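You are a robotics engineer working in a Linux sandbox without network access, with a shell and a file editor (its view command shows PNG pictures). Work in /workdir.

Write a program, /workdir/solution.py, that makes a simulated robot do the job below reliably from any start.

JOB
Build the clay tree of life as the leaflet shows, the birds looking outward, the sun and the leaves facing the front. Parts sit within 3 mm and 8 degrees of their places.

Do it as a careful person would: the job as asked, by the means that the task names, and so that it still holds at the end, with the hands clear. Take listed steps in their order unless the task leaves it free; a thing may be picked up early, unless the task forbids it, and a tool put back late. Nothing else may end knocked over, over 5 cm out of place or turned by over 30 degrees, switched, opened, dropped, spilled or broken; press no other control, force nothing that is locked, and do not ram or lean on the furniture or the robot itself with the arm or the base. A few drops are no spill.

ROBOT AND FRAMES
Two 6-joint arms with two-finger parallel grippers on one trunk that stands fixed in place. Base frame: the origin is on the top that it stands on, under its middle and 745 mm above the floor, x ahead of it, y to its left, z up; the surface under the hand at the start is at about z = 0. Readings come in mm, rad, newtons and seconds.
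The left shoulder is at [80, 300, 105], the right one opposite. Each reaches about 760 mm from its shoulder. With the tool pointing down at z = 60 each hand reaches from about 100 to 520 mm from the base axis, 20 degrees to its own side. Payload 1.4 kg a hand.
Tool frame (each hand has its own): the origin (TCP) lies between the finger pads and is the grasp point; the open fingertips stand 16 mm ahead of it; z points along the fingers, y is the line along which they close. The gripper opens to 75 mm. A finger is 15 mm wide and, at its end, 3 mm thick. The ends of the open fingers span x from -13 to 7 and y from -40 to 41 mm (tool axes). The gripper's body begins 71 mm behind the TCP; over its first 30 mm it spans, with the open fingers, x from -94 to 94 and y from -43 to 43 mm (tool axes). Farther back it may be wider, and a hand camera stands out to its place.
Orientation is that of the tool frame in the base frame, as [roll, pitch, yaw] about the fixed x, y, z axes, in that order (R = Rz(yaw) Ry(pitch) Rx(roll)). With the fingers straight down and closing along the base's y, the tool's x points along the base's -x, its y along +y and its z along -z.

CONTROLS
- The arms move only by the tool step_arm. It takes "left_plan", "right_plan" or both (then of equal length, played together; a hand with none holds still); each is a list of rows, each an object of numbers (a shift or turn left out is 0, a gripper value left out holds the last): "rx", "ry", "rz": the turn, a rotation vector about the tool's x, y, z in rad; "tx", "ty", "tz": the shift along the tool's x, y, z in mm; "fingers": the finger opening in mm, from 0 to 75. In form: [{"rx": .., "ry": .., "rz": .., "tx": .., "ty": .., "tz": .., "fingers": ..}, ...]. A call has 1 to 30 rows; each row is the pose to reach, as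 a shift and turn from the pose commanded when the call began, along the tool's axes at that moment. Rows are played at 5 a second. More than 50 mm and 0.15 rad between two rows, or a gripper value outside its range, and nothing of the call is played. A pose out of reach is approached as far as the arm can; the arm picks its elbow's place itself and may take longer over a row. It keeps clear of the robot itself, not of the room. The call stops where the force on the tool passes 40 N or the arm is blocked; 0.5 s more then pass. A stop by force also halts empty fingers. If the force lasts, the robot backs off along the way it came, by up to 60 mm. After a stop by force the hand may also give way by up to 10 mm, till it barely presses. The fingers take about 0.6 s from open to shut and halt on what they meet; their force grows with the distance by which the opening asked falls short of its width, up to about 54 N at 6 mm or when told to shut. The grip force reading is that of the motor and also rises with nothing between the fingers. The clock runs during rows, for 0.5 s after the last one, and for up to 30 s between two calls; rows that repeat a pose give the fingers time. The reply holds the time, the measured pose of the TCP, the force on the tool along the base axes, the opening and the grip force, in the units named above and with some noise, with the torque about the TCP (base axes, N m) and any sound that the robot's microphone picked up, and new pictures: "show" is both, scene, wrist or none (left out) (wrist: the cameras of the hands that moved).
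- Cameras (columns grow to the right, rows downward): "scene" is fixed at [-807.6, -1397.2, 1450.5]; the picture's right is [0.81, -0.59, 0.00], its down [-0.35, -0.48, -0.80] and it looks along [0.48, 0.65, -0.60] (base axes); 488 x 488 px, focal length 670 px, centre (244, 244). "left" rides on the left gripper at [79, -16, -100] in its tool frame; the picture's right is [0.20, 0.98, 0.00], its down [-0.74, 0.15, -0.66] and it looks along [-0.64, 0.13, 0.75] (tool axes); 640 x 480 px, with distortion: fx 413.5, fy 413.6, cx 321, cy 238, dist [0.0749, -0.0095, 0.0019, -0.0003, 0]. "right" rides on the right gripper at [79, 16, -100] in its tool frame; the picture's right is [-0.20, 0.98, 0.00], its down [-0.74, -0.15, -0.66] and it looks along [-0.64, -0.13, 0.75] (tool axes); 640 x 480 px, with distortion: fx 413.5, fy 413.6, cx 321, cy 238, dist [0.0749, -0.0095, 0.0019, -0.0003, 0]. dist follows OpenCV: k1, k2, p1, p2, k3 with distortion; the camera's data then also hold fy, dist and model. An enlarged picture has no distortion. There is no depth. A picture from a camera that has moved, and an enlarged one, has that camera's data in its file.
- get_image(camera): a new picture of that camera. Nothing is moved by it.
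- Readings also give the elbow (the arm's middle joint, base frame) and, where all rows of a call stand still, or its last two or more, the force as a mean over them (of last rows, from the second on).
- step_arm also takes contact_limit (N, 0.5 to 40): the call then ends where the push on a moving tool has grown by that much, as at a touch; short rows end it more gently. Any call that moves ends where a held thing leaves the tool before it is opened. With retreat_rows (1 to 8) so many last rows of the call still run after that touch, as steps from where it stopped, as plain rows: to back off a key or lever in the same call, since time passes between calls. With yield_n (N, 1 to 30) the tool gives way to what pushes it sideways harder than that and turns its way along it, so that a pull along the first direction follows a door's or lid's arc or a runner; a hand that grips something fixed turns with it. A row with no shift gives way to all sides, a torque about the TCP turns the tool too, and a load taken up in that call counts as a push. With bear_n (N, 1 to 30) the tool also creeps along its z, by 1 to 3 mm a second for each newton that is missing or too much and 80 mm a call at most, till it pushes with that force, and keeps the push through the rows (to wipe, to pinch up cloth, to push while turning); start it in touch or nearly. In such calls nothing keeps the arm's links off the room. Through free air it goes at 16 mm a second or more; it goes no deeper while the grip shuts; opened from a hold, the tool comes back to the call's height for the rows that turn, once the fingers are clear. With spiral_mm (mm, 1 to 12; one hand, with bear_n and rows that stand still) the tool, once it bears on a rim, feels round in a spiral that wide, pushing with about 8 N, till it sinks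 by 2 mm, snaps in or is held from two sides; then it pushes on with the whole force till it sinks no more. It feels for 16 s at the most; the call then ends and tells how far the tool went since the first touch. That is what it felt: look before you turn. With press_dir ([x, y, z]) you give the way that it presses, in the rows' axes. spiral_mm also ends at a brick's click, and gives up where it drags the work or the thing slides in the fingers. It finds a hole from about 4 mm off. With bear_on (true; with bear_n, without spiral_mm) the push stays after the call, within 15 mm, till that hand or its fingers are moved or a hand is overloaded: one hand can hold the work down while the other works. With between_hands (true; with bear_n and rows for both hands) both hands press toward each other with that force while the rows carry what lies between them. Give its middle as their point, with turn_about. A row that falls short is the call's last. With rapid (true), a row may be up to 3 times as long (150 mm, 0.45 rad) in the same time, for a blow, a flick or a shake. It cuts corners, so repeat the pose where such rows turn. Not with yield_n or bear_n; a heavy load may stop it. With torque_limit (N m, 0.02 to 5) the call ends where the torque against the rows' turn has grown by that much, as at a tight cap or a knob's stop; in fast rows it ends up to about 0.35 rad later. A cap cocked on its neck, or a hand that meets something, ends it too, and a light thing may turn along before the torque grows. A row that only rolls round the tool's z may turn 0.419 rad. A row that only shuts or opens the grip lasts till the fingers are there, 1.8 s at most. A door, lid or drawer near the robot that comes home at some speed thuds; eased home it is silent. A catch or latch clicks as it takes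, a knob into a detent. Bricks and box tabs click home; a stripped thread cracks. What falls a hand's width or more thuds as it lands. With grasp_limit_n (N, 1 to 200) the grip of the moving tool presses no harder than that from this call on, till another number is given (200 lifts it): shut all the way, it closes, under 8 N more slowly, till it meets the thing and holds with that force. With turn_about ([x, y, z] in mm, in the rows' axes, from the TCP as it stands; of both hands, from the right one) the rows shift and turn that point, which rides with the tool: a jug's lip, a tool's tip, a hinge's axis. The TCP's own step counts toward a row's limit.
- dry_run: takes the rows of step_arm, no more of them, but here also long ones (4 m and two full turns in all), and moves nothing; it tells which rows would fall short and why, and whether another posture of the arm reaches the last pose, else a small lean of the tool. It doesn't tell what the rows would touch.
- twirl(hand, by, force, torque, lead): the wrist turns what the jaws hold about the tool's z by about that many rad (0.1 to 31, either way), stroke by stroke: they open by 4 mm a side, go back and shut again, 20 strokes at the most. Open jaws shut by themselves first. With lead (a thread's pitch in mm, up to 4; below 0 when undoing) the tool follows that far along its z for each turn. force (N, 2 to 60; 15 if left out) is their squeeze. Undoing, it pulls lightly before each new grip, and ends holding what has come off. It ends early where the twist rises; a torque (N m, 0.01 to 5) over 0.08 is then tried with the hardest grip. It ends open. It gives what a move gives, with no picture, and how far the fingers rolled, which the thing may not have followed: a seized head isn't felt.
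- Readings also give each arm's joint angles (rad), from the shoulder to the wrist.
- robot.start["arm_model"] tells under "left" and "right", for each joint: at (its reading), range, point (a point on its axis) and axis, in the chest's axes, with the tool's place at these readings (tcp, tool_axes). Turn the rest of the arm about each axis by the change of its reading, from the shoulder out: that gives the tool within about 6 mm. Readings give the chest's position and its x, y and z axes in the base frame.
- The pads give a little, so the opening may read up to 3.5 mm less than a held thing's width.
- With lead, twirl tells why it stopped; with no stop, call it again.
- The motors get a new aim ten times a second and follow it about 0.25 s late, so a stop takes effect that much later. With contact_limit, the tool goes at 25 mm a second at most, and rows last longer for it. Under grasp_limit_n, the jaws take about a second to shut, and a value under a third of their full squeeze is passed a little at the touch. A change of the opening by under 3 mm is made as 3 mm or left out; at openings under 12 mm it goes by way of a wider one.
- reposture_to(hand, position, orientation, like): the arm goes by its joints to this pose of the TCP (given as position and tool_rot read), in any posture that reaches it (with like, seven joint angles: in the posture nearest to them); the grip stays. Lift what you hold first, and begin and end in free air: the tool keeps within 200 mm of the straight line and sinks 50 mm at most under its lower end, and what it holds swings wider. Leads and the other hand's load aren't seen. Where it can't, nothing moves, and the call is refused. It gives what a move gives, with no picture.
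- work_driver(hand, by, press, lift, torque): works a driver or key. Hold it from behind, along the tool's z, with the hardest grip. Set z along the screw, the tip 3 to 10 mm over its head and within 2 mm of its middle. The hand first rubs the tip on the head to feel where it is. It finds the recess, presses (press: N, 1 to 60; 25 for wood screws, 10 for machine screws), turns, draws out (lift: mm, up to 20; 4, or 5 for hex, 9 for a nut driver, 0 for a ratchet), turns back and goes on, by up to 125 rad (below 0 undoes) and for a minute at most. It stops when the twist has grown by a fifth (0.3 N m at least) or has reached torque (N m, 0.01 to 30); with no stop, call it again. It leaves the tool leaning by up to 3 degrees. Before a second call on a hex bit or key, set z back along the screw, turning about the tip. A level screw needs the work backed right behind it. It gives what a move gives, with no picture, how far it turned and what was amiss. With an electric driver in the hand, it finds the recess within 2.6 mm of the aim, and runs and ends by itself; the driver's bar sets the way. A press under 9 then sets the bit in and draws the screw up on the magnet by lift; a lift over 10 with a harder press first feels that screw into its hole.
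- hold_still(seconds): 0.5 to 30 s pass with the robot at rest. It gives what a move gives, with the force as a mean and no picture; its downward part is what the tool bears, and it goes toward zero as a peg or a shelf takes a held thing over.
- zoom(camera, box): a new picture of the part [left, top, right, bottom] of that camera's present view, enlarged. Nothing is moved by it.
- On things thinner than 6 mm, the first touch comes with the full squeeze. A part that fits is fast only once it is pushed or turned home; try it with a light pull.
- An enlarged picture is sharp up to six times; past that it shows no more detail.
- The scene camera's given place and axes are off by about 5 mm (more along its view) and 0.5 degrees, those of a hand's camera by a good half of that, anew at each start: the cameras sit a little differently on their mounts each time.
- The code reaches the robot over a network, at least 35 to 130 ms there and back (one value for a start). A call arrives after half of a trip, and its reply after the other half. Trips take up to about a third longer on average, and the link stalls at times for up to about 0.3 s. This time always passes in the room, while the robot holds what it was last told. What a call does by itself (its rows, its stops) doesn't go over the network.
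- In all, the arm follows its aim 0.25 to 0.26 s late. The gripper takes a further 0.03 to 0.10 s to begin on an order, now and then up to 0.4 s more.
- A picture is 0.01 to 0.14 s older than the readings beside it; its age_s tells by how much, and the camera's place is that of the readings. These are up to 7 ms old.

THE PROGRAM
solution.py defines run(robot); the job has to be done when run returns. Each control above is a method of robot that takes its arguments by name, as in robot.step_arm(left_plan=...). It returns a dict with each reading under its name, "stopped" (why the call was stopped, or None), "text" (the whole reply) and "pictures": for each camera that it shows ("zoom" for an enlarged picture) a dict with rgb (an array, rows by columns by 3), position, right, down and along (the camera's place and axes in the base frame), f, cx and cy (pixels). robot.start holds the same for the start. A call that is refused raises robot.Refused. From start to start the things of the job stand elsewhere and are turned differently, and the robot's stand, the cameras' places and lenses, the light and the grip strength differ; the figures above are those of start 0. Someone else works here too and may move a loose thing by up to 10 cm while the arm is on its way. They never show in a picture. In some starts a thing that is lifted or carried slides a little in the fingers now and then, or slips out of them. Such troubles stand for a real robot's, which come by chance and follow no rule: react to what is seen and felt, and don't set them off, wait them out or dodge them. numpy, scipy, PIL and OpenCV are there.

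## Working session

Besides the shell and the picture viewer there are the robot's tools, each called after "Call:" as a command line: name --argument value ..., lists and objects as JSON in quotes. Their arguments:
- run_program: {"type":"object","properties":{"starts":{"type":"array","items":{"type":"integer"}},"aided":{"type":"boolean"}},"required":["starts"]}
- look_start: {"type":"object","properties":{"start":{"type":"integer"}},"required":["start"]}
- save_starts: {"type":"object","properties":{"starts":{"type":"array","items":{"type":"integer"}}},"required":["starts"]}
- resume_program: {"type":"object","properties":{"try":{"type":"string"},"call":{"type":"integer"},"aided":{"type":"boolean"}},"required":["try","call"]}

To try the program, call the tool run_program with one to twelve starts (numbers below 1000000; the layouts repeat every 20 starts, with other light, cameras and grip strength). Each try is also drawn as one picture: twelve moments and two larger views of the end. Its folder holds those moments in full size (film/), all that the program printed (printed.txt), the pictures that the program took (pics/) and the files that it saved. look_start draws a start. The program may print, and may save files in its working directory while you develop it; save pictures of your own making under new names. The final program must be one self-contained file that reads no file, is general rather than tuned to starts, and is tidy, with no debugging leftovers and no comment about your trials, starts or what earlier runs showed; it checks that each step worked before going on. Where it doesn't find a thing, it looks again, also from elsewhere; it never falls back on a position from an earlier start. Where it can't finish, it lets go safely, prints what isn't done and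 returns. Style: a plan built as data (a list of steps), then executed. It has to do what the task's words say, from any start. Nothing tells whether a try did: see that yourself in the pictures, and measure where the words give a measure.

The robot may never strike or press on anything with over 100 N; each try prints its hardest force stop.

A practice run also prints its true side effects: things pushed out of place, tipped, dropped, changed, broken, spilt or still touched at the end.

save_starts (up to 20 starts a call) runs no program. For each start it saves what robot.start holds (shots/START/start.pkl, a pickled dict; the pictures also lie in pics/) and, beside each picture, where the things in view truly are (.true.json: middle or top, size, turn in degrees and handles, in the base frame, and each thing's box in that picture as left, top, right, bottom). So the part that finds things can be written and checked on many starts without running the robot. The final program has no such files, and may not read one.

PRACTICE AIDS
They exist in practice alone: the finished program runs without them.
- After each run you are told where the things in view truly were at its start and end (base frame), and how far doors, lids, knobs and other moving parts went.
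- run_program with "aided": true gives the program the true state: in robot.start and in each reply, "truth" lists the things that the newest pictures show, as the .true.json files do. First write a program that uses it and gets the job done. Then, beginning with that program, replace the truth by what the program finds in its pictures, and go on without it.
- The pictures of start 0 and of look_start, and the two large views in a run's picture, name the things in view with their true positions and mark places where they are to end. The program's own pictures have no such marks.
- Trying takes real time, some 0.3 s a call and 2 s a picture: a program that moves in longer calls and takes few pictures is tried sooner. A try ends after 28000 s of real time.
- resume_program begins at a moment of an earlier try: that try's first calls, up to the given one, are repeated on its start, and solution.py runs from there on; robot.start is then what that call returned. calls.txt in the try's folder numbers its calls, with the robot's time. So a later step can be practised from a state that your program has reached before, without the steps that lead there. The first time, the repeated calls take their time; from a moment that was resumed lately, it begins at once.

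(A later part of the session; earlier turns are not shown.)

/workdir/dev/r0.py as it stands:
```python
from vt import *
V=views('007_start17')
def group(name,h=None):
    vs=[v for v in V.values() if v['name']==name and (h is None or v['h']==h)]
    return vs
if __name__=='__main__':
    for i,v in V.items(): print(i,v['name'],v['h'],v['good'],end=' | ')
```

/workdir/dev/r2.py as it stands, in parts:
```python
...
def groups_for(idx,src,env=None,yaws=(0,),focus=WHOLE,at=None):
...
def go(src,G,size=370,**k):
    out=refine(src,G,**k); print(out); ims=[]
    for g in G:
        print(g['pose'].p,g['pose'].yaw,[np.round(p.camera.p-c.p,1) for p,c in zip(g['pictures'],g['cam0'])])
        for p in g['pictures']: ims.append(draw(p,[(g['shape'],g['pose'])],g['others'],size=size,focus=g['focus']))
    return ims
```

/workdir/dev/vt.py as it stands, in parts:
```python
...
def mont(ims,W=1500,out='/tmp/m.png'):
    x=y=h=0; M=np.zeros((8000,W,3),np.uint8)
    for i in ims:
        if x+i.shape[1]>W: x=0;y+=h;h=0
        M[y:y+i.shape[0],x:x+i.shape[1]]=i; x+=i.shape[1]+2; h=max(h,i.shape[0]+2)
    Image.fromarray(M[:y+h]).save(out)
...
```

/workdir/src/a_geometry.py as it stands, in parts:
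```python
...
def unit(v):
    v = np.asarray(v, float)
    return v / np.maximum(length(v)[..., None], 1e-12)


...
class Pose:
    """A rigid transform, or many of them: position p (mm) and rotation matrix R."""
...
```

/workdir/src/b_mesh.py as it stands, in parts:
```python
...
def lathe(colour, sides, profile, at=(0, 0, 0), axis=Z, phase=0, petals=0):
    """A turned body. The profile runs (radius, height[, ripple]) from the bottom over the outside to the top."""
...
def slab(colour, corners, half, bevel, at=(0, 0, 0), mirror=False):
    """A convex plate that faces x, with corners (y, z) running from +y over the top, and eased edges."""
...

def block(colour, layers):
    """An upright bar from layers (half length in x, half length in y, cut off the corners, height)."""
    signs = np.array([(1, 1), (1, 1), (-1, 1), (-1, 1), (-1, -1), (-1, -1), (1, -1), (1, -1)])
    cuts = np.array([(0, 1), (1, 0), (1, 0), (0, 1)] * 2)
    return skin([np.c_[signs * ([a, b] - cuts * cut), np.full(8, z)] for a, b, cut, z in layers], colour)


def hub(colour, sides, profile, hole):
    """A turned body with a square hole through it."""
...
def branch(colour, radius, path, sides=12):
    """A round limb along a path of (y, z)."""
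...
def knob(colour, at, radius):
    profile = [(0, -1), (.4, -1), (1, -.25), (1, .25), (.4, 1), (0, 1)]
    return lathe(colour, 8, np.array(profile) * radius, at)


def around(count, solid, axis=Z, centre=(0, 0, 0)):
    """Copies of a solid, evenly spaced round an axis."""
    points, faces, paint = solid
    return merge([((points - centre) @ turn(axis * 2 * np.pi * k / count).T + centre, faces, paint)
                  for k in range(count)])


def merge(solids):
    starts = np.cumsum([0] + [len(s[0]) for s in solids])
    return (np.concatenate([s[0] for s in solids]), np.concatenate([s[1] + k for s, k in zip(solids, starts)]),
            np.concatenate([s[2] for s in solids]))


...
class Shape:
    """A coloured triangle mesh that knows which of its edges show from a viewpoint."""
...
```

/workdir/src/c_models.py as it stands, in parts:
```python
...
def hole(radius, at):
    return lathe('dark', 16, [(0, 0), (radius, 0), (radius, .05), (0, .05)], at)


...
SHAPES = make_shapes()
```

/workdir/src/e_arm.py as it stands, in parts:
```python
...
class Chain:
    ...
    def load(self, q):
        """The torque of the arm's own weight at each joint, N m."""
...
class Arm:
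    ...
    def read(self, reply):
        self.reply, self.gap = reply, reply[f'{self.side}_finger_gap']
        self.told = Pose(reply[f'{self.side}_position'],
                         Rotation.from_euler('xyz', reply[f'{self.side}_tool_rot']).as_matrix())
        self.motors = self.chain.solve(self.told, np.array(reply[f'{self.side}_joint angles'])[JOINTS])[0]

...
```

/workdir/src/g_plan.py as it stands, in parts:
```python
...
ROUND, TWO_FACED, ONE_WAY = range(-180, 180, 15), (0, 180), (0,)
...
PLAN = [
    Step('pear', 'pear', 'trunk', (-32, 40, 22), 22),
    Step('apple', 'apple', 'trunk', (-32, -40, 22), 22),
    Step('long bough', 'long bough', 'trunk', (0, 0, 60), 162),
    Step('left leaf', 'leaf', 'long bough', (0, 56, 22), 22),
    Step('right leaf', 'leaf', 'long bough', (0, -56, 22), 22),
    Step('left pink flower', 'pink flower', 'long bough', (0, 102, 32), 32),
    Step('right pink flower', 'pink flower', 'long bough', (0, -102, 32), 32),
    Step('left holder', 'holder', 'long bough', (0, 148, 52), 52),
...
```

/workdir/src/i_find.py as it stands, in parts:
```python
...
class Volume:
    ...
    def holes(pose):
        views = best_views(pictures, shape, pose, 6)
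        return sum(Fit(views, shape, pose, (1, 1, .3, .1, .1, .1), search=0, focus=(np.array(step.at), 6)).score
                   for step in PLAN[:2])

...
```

View /tmp/m.png

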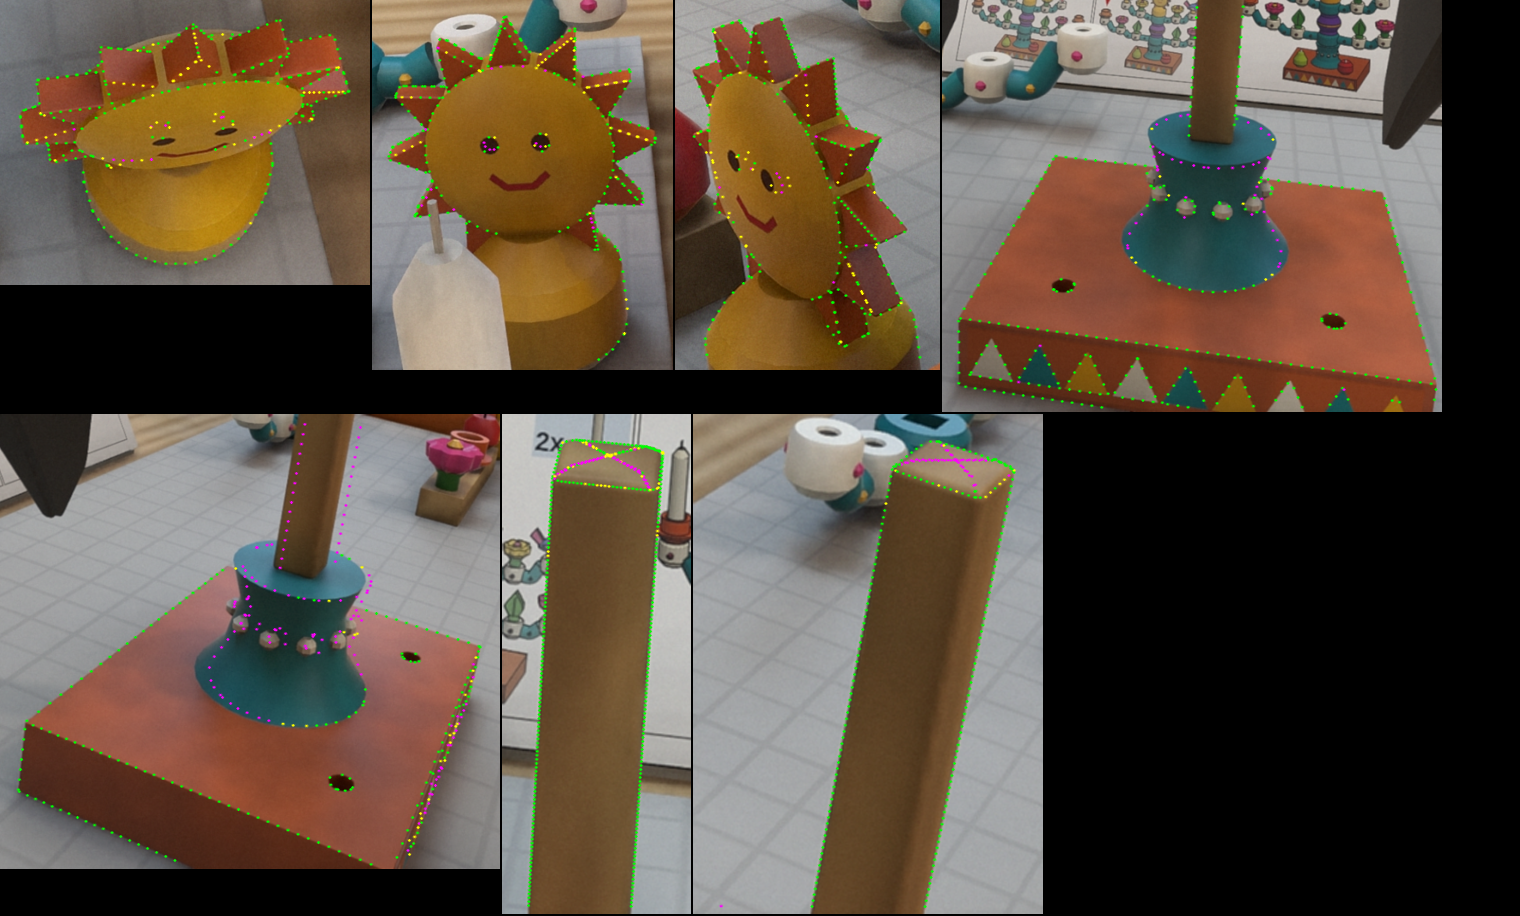

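```bash
cd /workdir/dev; python3 - <<'EOF'
import re
s=open('/workdir/src/b_mesh.py').read()
s=s.replace('''def block(colour, layers):
    """An upright bar from layers (half length in x, half length in y, cut off the corners, height)."""''','''def block(colour, layers, at=(0, 0, 0)):
    """An upright bar from layers (half length in x, half length in y, cut off the corners, height)."""''')
s=s.replace("np.full(8, z)] for a, b, cut, z in layers], colour)","np.full(8, z)] + at for a, b, cut, z in layers], colour)")
open('/workdir/src/b_mesh.py','w').write(s)
EOF
cat > /tmp/a.py <<'EOF'
import sys; sys.path.insert(0,'/workdir/dev')
from r2 import *
ims=[]; R=(12,9,6,4,3,3,2,2)
src="""Shape(
            block('clay', [(0, 0, 0, 0), (52.5, 65.0, 0, 0), (52.5, 65.0, 0, 22), (0, 0, 0, 22)], (-2.5, 0, 0)),
            hole(3.5, (-34.0, 40.0, 22)), hole(3.5, (-34.0, -40.0, 22)),
            *[slab(colour, [(6.3, 4.2), (0, 17.2), (-6.3, 4.2)], 1/10, 1/100, (-52.5-2.5, 13.9 * (4 - k), 0)) for k, colour in enumerate(['white', 'teal', 'yellow'] * 3)],
            lathe('teal', 24, [(0, 22), (27.5, 22), (18.0, 37.0), (16.0, 46.0), (20.0, 60), (0, 60)]),
            around(10, knob('white', (0, 17.5, 44.5), 2.8)),
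            block('wood', [(7.0, 7.0, 0.9, 60), (7.0, 7.0, 0.9, 160.7), (6.0, 6.0, 0.9, 162), (0, 0, 0, 162)]))"""
g=groups_for((102,106,110,114),src,at=Pose((332.5,95,0))); g['shift']=1.0
ims+=go(src,[g],370,reaches=R)
src="""Shape(
            lathe('gold', 20, [(0, 0), (15.3, 0), (18.6, 3.7), (18.5, 16.9), (15.5, 21.5), (7.1, 28.2), (0, 28.2)]),
            lathe('gold', 24, [(0, -4.0), (20.1, -4.0), (20.1, 4.0), (0, 4.0)], (0, 0, 47.0), X),
            around(12, block('orange', [(3.0, 4.5, 0, 66), (3.0, 1/10, 0, 76.0), (0, 0, 0, 76.0)]), X, (0, 0, 47.0)),
            *[lathe('dark', 12, [(0, -4.0 - 1/10), (2.1, -4.0 - 1/10), (2.1, -3), (0, -3)], (0, y, 50.0), X) for y in (5.5, -5.5)])"""
g=groups_for((118,121,124),src); g['others']=[(SHAPES['candle'],Pose((245,-342,0)))]
ims+=go(src,[g],250,reaches=(16,12)+R)
mont(ims,1520,'/tmp/m2.png')
EOF
python3 /tmp/a.py; python3 r1.py 500 83 86 89 92 95 98 154 157 >/dev/null
```

```text
rms 0.39 | 52.5>52.33 65.0>64.94 2.5>2.55 3.5>3.41 34.0>34.13 40.0>40.07 6.3>6.30 4.2>4.27 17.2>17.17 13.9>13.83 27.5>27.94 18.0>17.93? 37.0>36.99? 16.0>15.97? 46.0>45.99? 20.0>21.09 17.5>18.20 44.5>43.19 2.8>2.86 7.0>6.97 0.9>1.19 160.7>161.23 6.0>5.79?
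Shape(
            block('clay', [(0, 0, 0, 0), (52.33, 64.94, 0, 0), (52.33, 64.94, 0, 22), (0, 0, 0, 22)], (-2.55, 0, 0)),
            hole(3.41, (-34.13, 40.07, 22)), hole(3.41, (-34.13, -40.07, 22)),
            *[slab(colour, [(6.30, 4.27), (0, 17.17), (-6.30, 4.27)], 1/10, 1/100, (-52.33-2.55, 13.83 * (4 - k), 0)) for k, colour in enumerate(['white', 'teal', 'yellow'] * 3)],
            lathe('teal', 24, [(0, 22), (27.94, 22), (17.93, 36.99), (15.97, 45.99), (21.09, 60), (0, 60)]),
            around(10, knob('white', (0, 18.20, 43.19), 2.86)),
            block('wood', [(6.97, 6.97, 1.19, 60), (6.97, 6.97, 1.19, 161.23), (5.79, 5.79, 1.19, 162), (0, 0, 0, 162)]))
[332.59  95.36  -0.  ] -0.022616746724734245 [array([-0. ,  0.4,  0.1]), array([ 0.2,  0.1, -0.2]), array([0.1, 0.3, 0.6]), array([ 0.3, -0.3,  1.4])]
rms 0.72 | 15.3>15.30? 18.6>19.15 3.7>4.14? 18.5>19.02 16.9>17.43? 15.5>15.57? 21.5>21.94? 7.1>7.37? 28.2>28.53? 4.0>3.99 20.1>20.15 47.0>47.47? 3.0>2.85 4.5>4.70 76.0>76.30? 2.1>2.00 50.0>49.75? 5.5>4.96
Shape(
            lathe('gold', 20, [(0, 0), (15.30, 0), (19.15, 4.14), (19.02, 17.43), (15.57, 21.94), (7.37, 28.53), (0, 28.53)]),
            lathe('gold', 24, [(0, -3.99), (20.15, -3.99), (20.15, 3.99), (0, 3.99)], (0, 0, 47.47), X),
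            around(12, block('orange', [(2.85, 4.70, 0, 66), (2.85, 1/10, 0, 76.30), (0, 0, 0, 76.30)]), X, (0, 0, 47.47)),
            *[lathe('dark', 12, [(0, -3.99 - 1/10), (2.00, -3.99 - 1/10), (2.00, -3), (0, -3)], (0, y, 49.75), X) for y in (4.96, -4.96)])
[ 330.19 -340.81    0.  ] 0.00359011281406183 [array([0.4, 1.1, 0.2]), array([-0. ,  1.2,  0.7]), array([-0.2,  0.4,  1.4])]
```

View /tmp/m2.png

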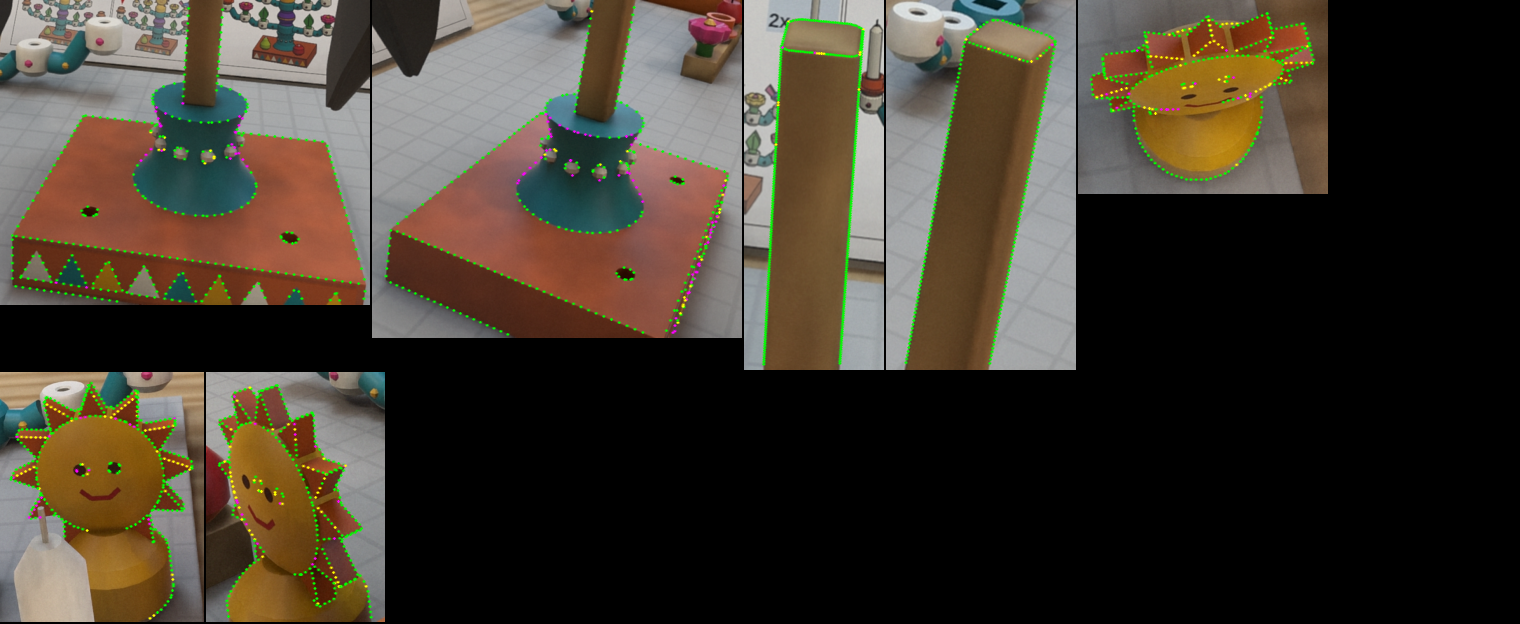

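View /tmp/m.png

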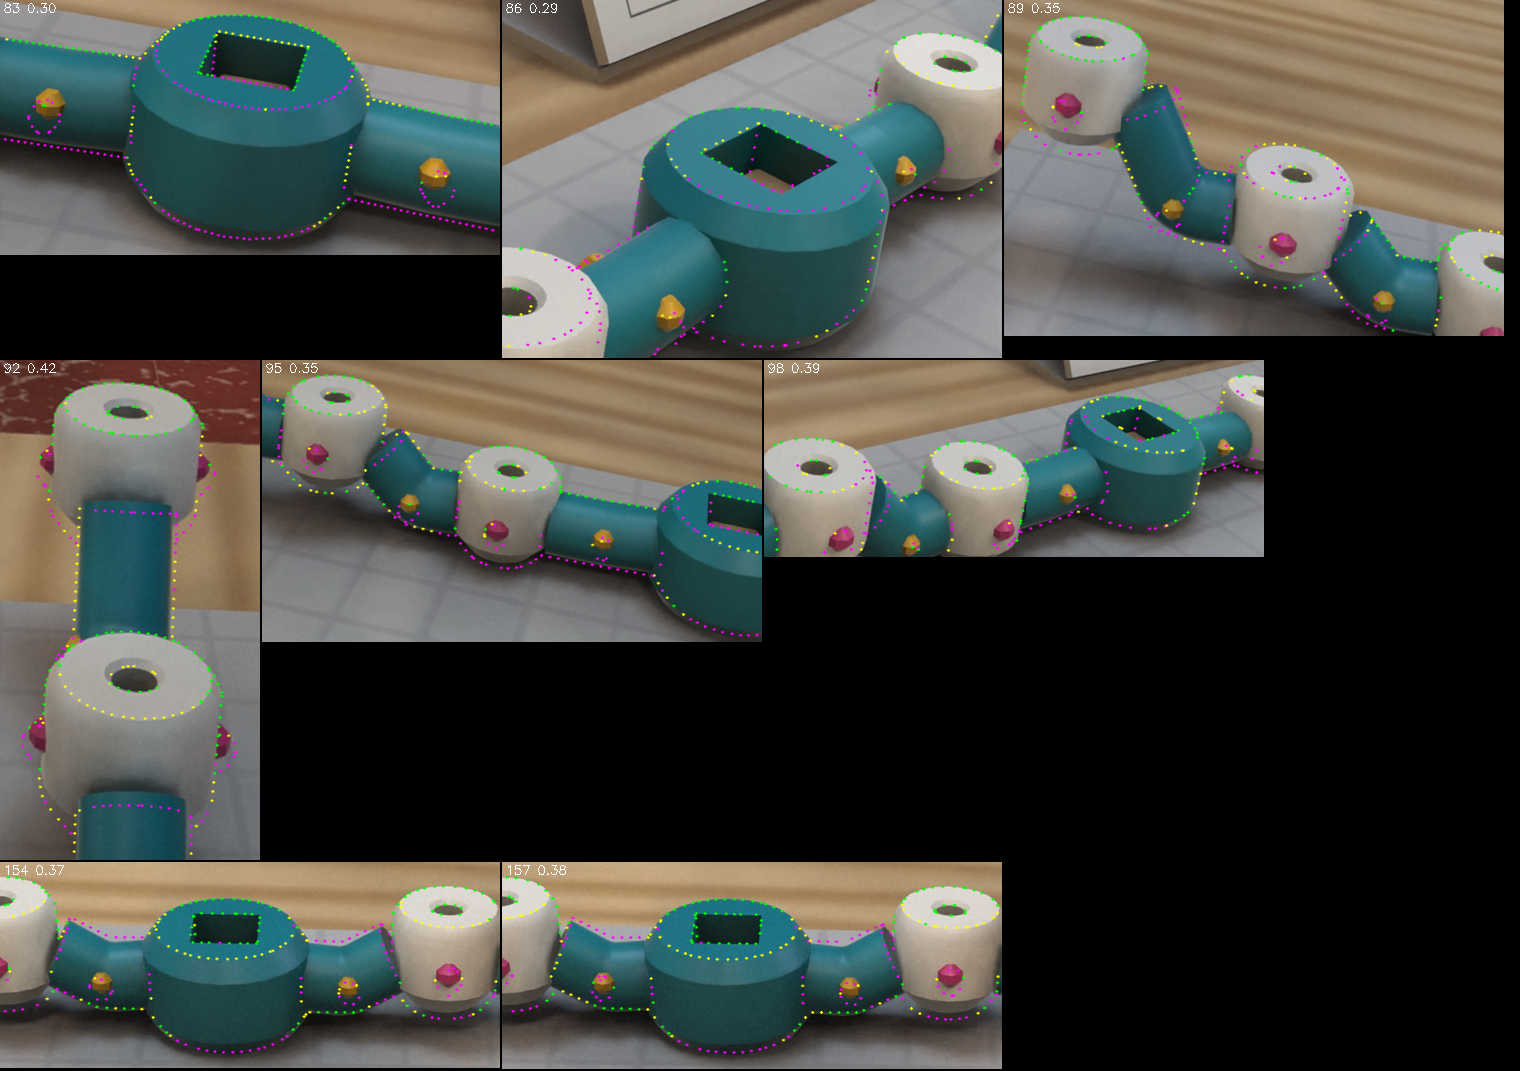

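```bash
cd /workdir/dev; cat > /tmp/a.py <<'EOF'
import sys; sys.path.insert(0,'/workdir/dev')
from r2 import *
ims=[]; R=(12,9,6,4,3,3,2,2)
T="""(lambda sockets,limbs,dots: Shape(hub('teal', 24, [(15.2, 0), (18.9, 4.1), (19.0, 18.0), (15.1, 22)], 7.6), around(2, merge(
 [merge([lathe(['white'] * 6 + ['dark'] * 2, 20, [(0, -20.0), (9.5, -20.0), (12.0, -16.0), (12.1, -1.5), (10.8, 0),(4.6, 0), (3.5, -1.1), (3.5, -14), (0, -14)], (0, y, z)),
   knob('pink', (12.2, y, z - 10.0), 2.9), knob('pink', (-12.2, y, z - 10.0), 2.9)]) for y,z in sockets]
 +[branch('teal', 7.0, path) for path in limbs]+[knob('yellow', (x, y, z), 2.5) for y, z in dots for x in (-7.3, 7.3)]))))"""
src=T+"""([(56.0, 22), (102.0, 32.0), (148.0, 52.0)], [[(17, 11.0), (46, 11.01)], [(67, 11.02), (79.0, 11.03), (91.0, 21.0)], [(113, 21.01), (125.0, 21.02), (137.0, 41.0)]], [(31.0, 11.04), (79.01, 11.05), (125.01, 21.03)])"""
g=groups_for((83,86,89,92,95,98),src); g['shift']=1.0
ims+=go(src,[g],500,reaches=(14,)+R)
src=T+"""([(50.0, 28.0), (94, 46)],[[(17, 11.0), (28.01, 11.01), (39.0, 17.0)], [(61, 17), (72, 17), (83, 35)]],[(28.02, 11.02), (72, 17)])"""
g=groups_for((154,157),src); g['shift']=1.0
ims+=go(src,[g],500,reaches=(14,)+R)
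mont(ims,1520)
src="""Shape(
            lathe('gold', 20, [(0, 0), (15.1, 0), (19, 4), (19, 17.5), (15.5, 22), (7.3, 28.5), (0, 28.5)]),
            lathe('gold', 24, [(0, -6.0), (10, -5.6), (20.1, -4.0), (20.1, 4.0), (10, 5.6), (0, 6.0)], (0, 0, 47.0), X),
            around(12, block('orange', [(2.9, 4.6, 0, 66), (2.9, 1/10, 0, 76.0), (0, 0, 0, 76.0)]), X, (0, 0, 47.0)),
            *[lathe('dark', 12, [(0, -6.1), (2.1, -6.1), (2.1, -3), (0, -3)], (0, y, 50.0), X) for y in (5.5, -5.5)])"""
g=groups_for((118,121,124),src); g['others']=[(SHAPES['candle'],Pose((245,-342,0)))]
go(src,[g],250,reaches=(16,12)+R)
EOF
python3 /tmp/a.py | grep -v "^ \|^(l\|^Shape"
```

```text
rms 0.63 | 15.2>12.65 18.9>19.02 4.1>4.00 19.0>18.89 18.0>18.07 15.1>15.99 7.6>7.44 20.0>20.75 9.5>8.25 12.0>12.49 16.0>15.85 12.1>12.51 1.5>1.99 10.8>11.05 4.6>4.19 3.5>3.33 1.1>1.00 12.2>11.61 10.0>9.87 2.9>2.83 7.0>7.28 2.5>2.32 7.3>6.68 56.0>55.07 102.0>100.00 32.0>32.09 148.0>147.72 52.0>52.13 11.0>10.98 11.01>9.78 11.02>10.11 79.0>77.76 11.03>10.05 91.0>88.41 21.0>20.22 21.01>20.07 125.0>123.71 21.02>20.50 137.0>136.07 41.0>40.11 31.0>30.26 11.04>12.02 79.01>77.67 11.05>11.15 125.01>124.05 21.03>21.12
[459.42 316.14   0.01] 0.13704297618708394 [array([-0.1,  1.2,  0.2]), array([-0.4, -0.2, -0.2]), array([-0. , -0.6, -0.4]), array([-0.6, -0.6, -2.9]), array([-0. ,  0.4,  0.1]), array([-0.2, -0.2, -0.2])]
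rms 0.61 | 15.2>11.50 18.9>18.98 4.1>3.98 19.0>19.01 18.0>17.88? 15.1>15.95 7.6>7.43 20.0>20.77 9.5>8.19 12.0>12.47 16.0>15.76? 12.1>12.54 1.5>2.00 10.8>11.05 4.6>4.31 3.5>3.24 1.1>0.89 12.2>12.11? 10.0>9.93? 2.9>2.79 7.0>7.36 2.5>2.30 7.3>6.99? 50.0>49.95 28.0>27.94 11.0>11.12 28.01>27.64 11.01>10.47 39.0>38.46 17.0>16.11 28.02>27.69 11.02>12.11?
[ 460.05 -260.07   -0.  ] -0.17861105917292341 [array([0.1, 0. , 0.1]), array([ 0.1, -0. ,  0.1])]
rms 0.71 | 15.1>14.73 17.5>17.56 15.5>15.57 7.3>7.48? 28.5>28.71? 6.0>6.00? 5.6>5.60? 20.1>20.12 4.0>3.98 47.0>47.54 2.9>2.85 4.6>4.71 76.0>76.32 6.1>7.39 2.1>1.95 50.0>51.48 5.5>5.35
[ 329.84 -340.86    0.  ] 0.006710513218644737 [array([ 0.1,  1. , -0.1]), array([-0. ,  1.2,  0.6]), array([-0.4,  0.5,  1.3])]
```

View /tmp/m.png

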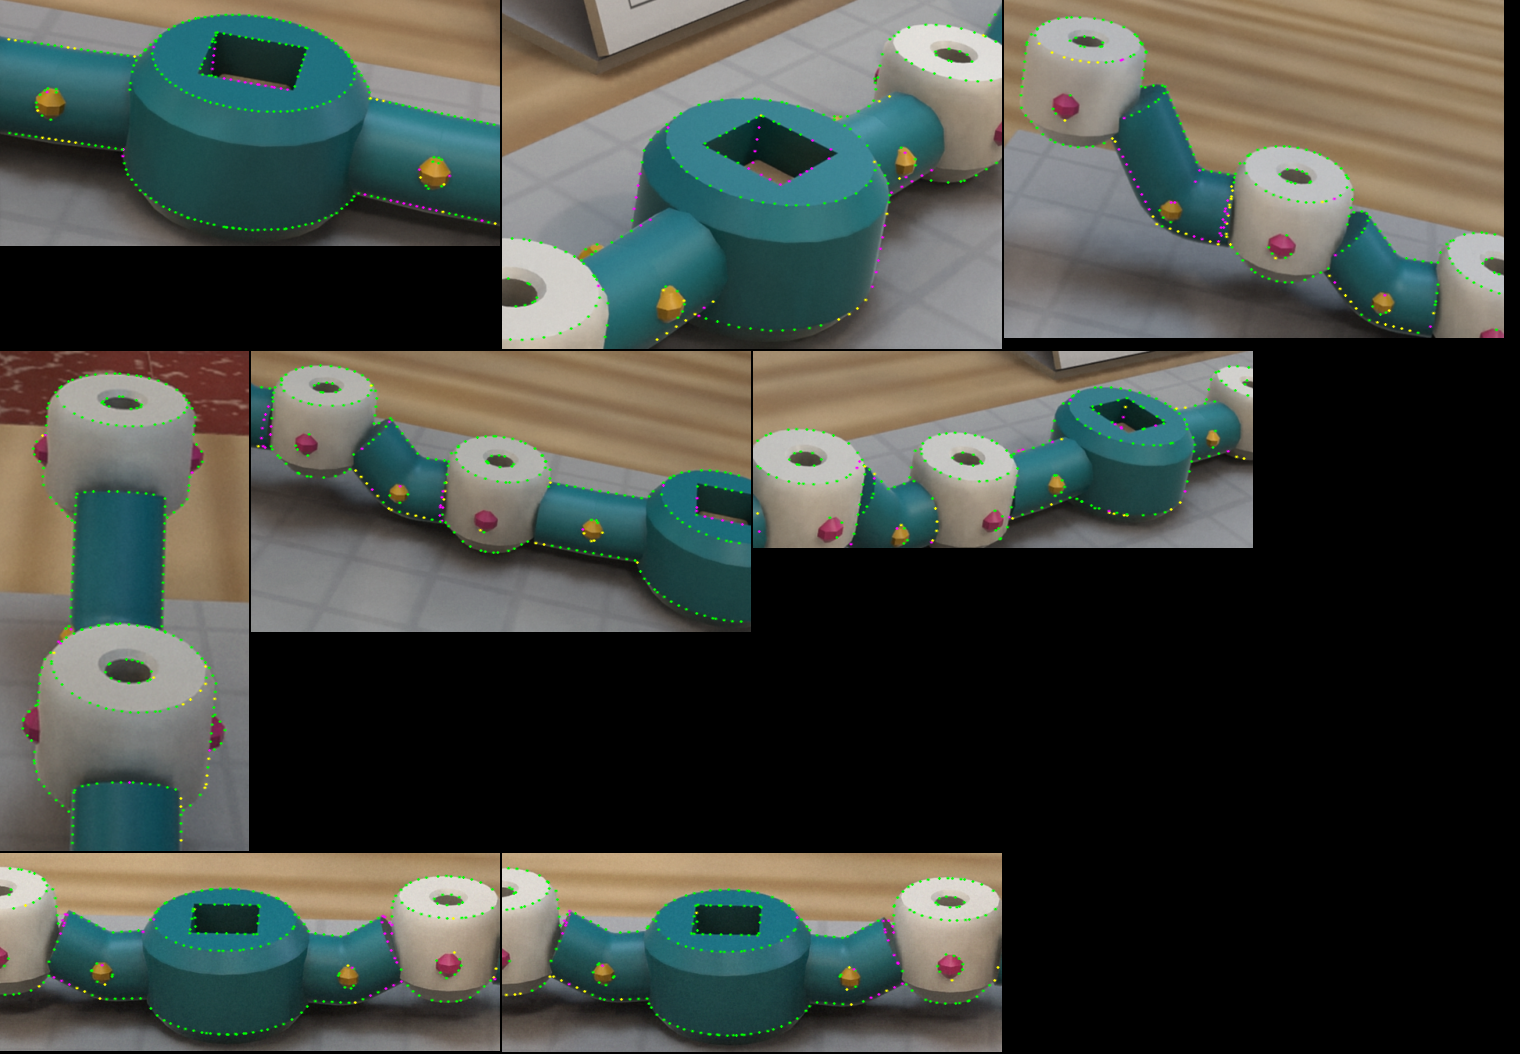

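```bash
cd /workdir; cp -r src /tmp/src_old; cat > src/c_models.py <<'EOF'
RACK_TOP = 16


def hole(radius, at):
    return lathe('dark', 16, [(0, 0), (radius, 0), (radius, .05), (0, .05)], at)


def rack(radius):
    """The piece of a rack that belongs to one of its holes."""
    return Shape(block('wood', [(0, 0, 0, 0), (15, 30, 0, 0), (15, 30, 0, RACK_TOP), (0, 0, 0, RACK_TOP)]),
                 hole(radius, RACK_TOP * Z))


def peg():
    return lathe('wood', 12, [(0, -14), (2.0, -14), (3.0, -12.5), (3.0, 0), (0, 0)])


def flower(petals, heart):
    return Shape(
        peg(), lathe('green', 16, [(0, 0), (6.5, 0), (6.5, 8.2), (8.7, 12), (0, 12)]),
        lathe(petals, 48, [(0, 12), (9.4, 12, .7), (15.1, 17, 1.3), (16.2, 25, 1.5), (12.2, 27, 1.1), (5, 24.5, .4),
                           (0, 24.5)], petals=8),
        lathe(heart, 8, [(0, 24), (5.1, 24), (5.1, 26.6), (2, 29.6), (0, 29.6)]))


def socket(y, z):
    body = lathe(['white'] * 6 + ['dark'] * 2, 20, [(0, -20.8), (8.2, -20.8), (12.5, -15.8), (12.5, -2), (11, 0),
                                                    (4.3, 0), (3.3, -1), (3.3, -15), (0, -15)], (0, y, z))
    return merge([body, knob('pink', (11.8, y, z - 10), 2.8), knob('pink', (-11.8, y, z - 10), 2.8)])


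def bough(sockets, limbs, dots):
    half = [socket(y, z) for y, z in sockets] + [branch('teal', 7.3, path) for path in limbs]
    half += [knob('yellow', (x, y, z), 2.3) for y, z in dots for x in (-6.8, 6.8)]
    return Shape(hub('teal', 24, [(16, 0), (19, 4), (19, 18), (16, 22)], 7.45), around(2, merge(half)))


def make_shapes():
    return {
        'peg rack': rack(3.5),
        'candle rack': rack(8),
        'trunk': Shape(
            block('clay', [(0, 0, 0, 0), (52.4, 65, 0, 0), (52.4, 65, 0, 22), (0, 0, 0, 22)], (-2.5, 0, 0)),
            hole(3.4, (-34, 40, 22)), hole(3.4, (-34, -40, 22)),
            *[slab(colour, [(6.3, 4.3), (0, 17.2), (-6.3, 4.3)], .1, .01, (-54.9, 13.85 * (4 - k), 0))
              for k, colour in enumerate(['white', 'teal', 'yellow'] * 3)],
            lathe('teal', 24, [(0, 22), (28, 22), (18, 37), (16, 46), (21, 60), (0, 60)]),
            around(10, knob('white', (0, 18.2, 43.2), 2.85)),
            block('wood', [(7, 7, 1.2, 60), (7, 7, 1.2, 161), (5.8, 5.8, 1.2, 162), (0, 0, 0, 162)])),
        'long bough': bough([(55, 22), (100, 32), (148, 52)],
                            [[(17, 11), (45, 10)], [(65, 10), (77.7, 10), (88.5, 20.2)],
                             [(110, 20), (123.8, 20.4), (136, 40)]], [(30, 12), (77.7, 11), (124, 21)]),
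        'short bough': bough([(50, 28), (94, 46)],
                             [[(17, 11), (27.6, 10.5), (38.5, 16)], [(60, 16), (72, 16.3), (82.3, 34)]],
                             [(27.7, 12), (72, 17)]),
        'bead': Shape(lathe(['purple'] * 3 + ['gold'] + ['purple'] * 5, 24, [
            (10.5, 0), (16, 0), (14.7, 5.5), (21, 18), (21, 22), (14.7, 34.5), (16, 40), (10.5, 40), (10.5, 20),
            (10.5, 0)])),
        'sun': Shape(
            lathe('gold', 20, [(0, 0), (15.5, 0), (19, 4), (19, 17.3), (15.5, 21.7), (7.3, 28.3), (0, 28.3)]),
            lathe('gold', 24, [(0, -7.5), (10, -6.6), (20.1, -4), (20.1, 4), (10, 6.6), (0, 7.5)], (0, 0, 47.2), X),
            around(12, block('orange', [(2.9, 4.7, 0, 66), (2.9, .1, 0, 76), (0, 0, 0, 76)]), X, (0, 0, 47.2)),
            *[lathe('dark', 12, [(0, -7.3), (2, -7.3), (2, -3), (0, -3)], (0, y, 51.1), X) for y in (5.4, -5.4)]),
        'holder': Shape(peg(), lathe('orange', 24, [
            (0, 0), (6.5, 0), (9.1, 3.0), (17, 8), (17, 10), (12, 10), (12.5, 22), (9, 22), (7.4, 19.2), (7.4, 9),
            (0, 9)])),
        'candle': Shape(lathe('white', 16, [(0, 0), (6.0, 0), (7, 1.0), (7, 70.5), (3, 76.5), (0, 76.5)]),
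                        lathe('white', 6, [(0, 76.5), (.7, 76.5), (.7, 83.5), (0, 83.5)])),
        'pink flower': flower('pink', 'yellow'),
        'yellow flower': flower('yellow', 'pink'),
        'pear': Shape(peg(), lathe('lime', 16, [(0, 0), (6.0, 0), (12.1, 7.0), (12.1, 15.7), (7.1, 23.6), (5.2, 29),
                                                (2.5, 30), (0, 30)]),
                      lathe('dark', 6, [(0, 30), (1, 30), (1, 34), (0, 34)])),
        'apple': Shape(peg(), lathe('red', 16, [(0, 0), (6.1, 0), (13, 7.0), (13.1, 18.3), (8.1, 24.4), (0, 24.4)]),
                       lathe('dark', 6, [(0, 24.4), (1, 24.4), (1, 27.8), (0, 27.8)])),
        'leaf': Shape(
            peg(), lathe('green', 16, [(0, 0), (7, 0), (6, 6), (0, 6)]),
            slab('green', [(4.3, 5), (11.2, 15.9), (11.8, 18.3), (10.6, 20.5), (.7, 34.8), (-.8, 34.8), (-8.8, 23),
                           (-10.5, 18.2), (-9.8, 13.1), (-4.4, 5)], 3.7, .8),
            slab('white', [(.75, 6.1), (.75, 29.3), (-.75, 29.3), (-.75, 6.1)], .1, .01, (-4.4, 0, 0))),
        'bird': Shape(
            peg(), lathe('yellow', 16, [(0, 0), (7, 0), (5.4, 8), (0, 8)]),
            lathe('blue', 16, [(0, -15), (4.6, -15), (8.3, -11), (10, -5), (10, 0), (9.2, 5), (6.5, 11), (3.4, 17),
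                               (0, 17)], (0, 0, 16.2), unit([0, 10, -2])),
            lathe('blue', 12, [(0, -6.6), (2.9, -6.6), (7.1, -1.9), (7.1, 1.9), (2.9, 6.6), (0, 6.6)], (0, -12.1, 29.1)),
            lathe('yellow', 8, [(0, 0), (2.6, 0), (.4, 7.3), (0, 7.3)], (0, -19, 29.1), -Y),
            slab('pink', [(16, 14.6), (27.9, 24.2), (22, 32.9), (11.7, 20.2)], 2.8, .2),
            *[slab('white', [(11.8, 17.2), (-4.3, 18.7), (-5.8, 16.5), (-3.7, 13.1), (-.6, 11.7)], .9, .2, (x, 0, 0))
              for x in (9.9, -9.9)],
            *[knob('dark', (x, -14.2, 31.2), 1.15) for x in (6.5, -6.5)]),
    }


SHAPES = make_shapes()


EOF
sed -i 's/(-32, 40, 22)/(-34, 40, 22)/; s/(-32, -40, 22)/(-34, -40, 22)/; s/(0, 56, 22)/(0, 55, 22)/; s/(0, -56, 22)/(0, -55, 22)/; s/(0, 102, 32)/(0, 100, 32)/; s/(0, -102, 32)/(0, -100, 32)/' src/g_plan.py
cd dev; python3 r1.py 250 11 14 20 23 29 32 47 50 56 59 65 68 74 77 118 121 124 127 130 102 106 38 41| awk '{printf "%s | ",$0}'; cat fake.py stub.py
```

```text
11 holder [-0.43  0.32  0.42] 0.76 | 14 holder [ 0.3   0.77 -1.14] 0.82 | 20 pink flower [0.14 0.67 0.42] 0.71 | 23 pink flower [ 1.33 -0.03  0.73] 0.45 | 29 yellow flower [0.03 0.79 0.69] 0.84 | 32 yellow flower [2.34 0.91 2.07] 0.68 | 47 leaf [ 0.28 -0.36 -0.55] 0.72 | 50 leaf [ 1.67 -1.34  0.65] 0.7 | 56 bird [ 0.08 -0.6   0.78] 0.75 | 59 bird [ 0.62 -0.97  1.29] 0.64 | 65 pear [-0.73  0.61  1.17] 0.69 | 68 pear [1.38 0.08 0.26] 0.63 | 74 bead [-0.5   0.65  1.  ] 0.51 | 77 bead [ 0.33 -0.28  0.63] 0.53 | 118 sun [-0.24  0.64  0.39] 0.74 | 121 sun [ 0.33  1.4  -0.35] 0.74 | 124 sun [0.8  2.26 0.91] 0.74 | 127 apple [-0.54  0.65  0.46] 0.74 | 130 apple [-1.56  0.08  0.27] 0.6 | 102 trunk [ 2.61  0.61 -0.38] 0.85 | 106 trunk [ 2.26  0.07 -0.34] 0.64 | 38 candle [-0.82  0.58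  1.96] 0.69 | 41 candle [-0.23  1.04  1.  ] 0.86 | # a kinematic stand-in for the robot, to try planning code offline
from vt import *
class Fake:
    class Refused(Exception): pass
    def __init__(s,n=0):
        s.start=pickle.load(open(f'/workdir/shots/{n}/start.pkl','rb')); s.r=dict(s.start); s.r['text']=''; s.calls=0
        s.ch={h:Chain(s.start['arm_model'][h],Pose((0,0,105))) for h in('left','right')}
        s.cmd={h:s.ch[h].tool for h in s.ch}; s.q={h:s.ch[h].rest for h in s.ch}
        s.mount={h:s.cmd[h].inverse()*camera_of(s.start['pictures'][h]) for h in s.ch}
    def set(s,h,P):
        s.cmd[h]=P; s.q[h],m=s.ch[h].solve(P,s.q[h]); assert m<1,m
        s.r[h+'_position']=P.p; s.r[h+'_tool_rot']=Rotation.from_matrix(P.R).as_euler('xyz'); s.r[h+'_joint angles']=np.insert(s.q[h],2,0)
    def reposture_to(s,hand,position,orientation,like=None): s.set(hand,Pose(position,Rotation.from_euler('xyz',orientation).as_matrix())); return dict(s.r)
    def step_arm(s,left_plan=None,right_plan=None,**k):
        s.calls+=1
        for h,rows in(('left',left_plan),('right',right_plan)):
            if rows:
                assert len(rows)<=30; c=s.cmd[h]
                for r in rows:
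                    P=c*Pose([r['tx'],r['ty'],r['tz']],turn([r['rx'],r['ry'],r['rz']])); assert length(P.p-s.cmd[h].p)<50 and P.angle_to(s.cmd[h])<8.59
                    s.set(h,P)
                    if 'fingers' in r: s.r[h+'_finger_gap']=r['fingers']
        return dict(s.r)
    def get_image(s,camera):
        c=s.cmd[camera]*s.mount[camera]; d=dict(s.start['pictures'][camera],position=c.p,right=c.R[:,0],down=c.R[:,1],along=c.R[:,2]); return dict(pictures={camera:d},text='')
TRUE_PLACES=[('holder',245,288,16),('pink flower',245,346,16),('yellow flower',245,404,16),('candle',245,462,0),('leaf',330,289,16),('bird',330,347,16),('pear',330,404,16),('bead',330,462,0),('long bough',460,315,0),('trunk',330,95,0),
 ('holder',330,-226,16),('pink flower',330,-168,16),('yellow flower',245,-168,16),('candle',245,-342,0),('leaf',245,-283,16),('bird',245,-225,16),('apple',330,-284,16),('sun',330,-342,0),('short bough',460,-260,0)]
RACK=Shape(block('wood',[(0,0,0,0),(15,30,0,0),(15,30,0,16),(0,0,0,16)]))
def stub_room(room,off=np.zeros(3)):
    room.things=[Thing(k,Pose(np.array(p,float)+off)) for k,*p in TRUE_PLACES]
    room.racks=[Thing('peg rack' if z else 'candle rack',Pose(np.array([x,y,0.])+off)) for k,x,y,z in TRUE_PLACES if z or k=='candle']
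    room.floor=0; room.area=np.array([[0,-392],[495,580]])+off[:2]
```

```bash
cd /workdir; ls runs/012_start0 runs/012_start0/film | head -50; cat runs/012_start0/printed.txt | head -40 | cut -c1-250; python3 -c "
import json
d=json.load(open('shots/0/pics/000_scene.true.json')); print(type(d), d.keys() if isinstance(d,dict) else len(d))"
```

```text
runs/012_start0:
calls.txt
film
film.png
log.pkl
log.txt
pics
printed.txt
solution.py
state_0.pkl
state_1.pkl

runs/012_start0/film:
00_0s.png
01_22s.png
02_49s.png
03_69s.png
04_92s.png
05_112s.png
06_128s.png
07_178s.png
08_220s.png
09_263s.png
10_313s.png
11_351s.png
<class 'dict'> dict_keys(['time_s', 'things'])
```

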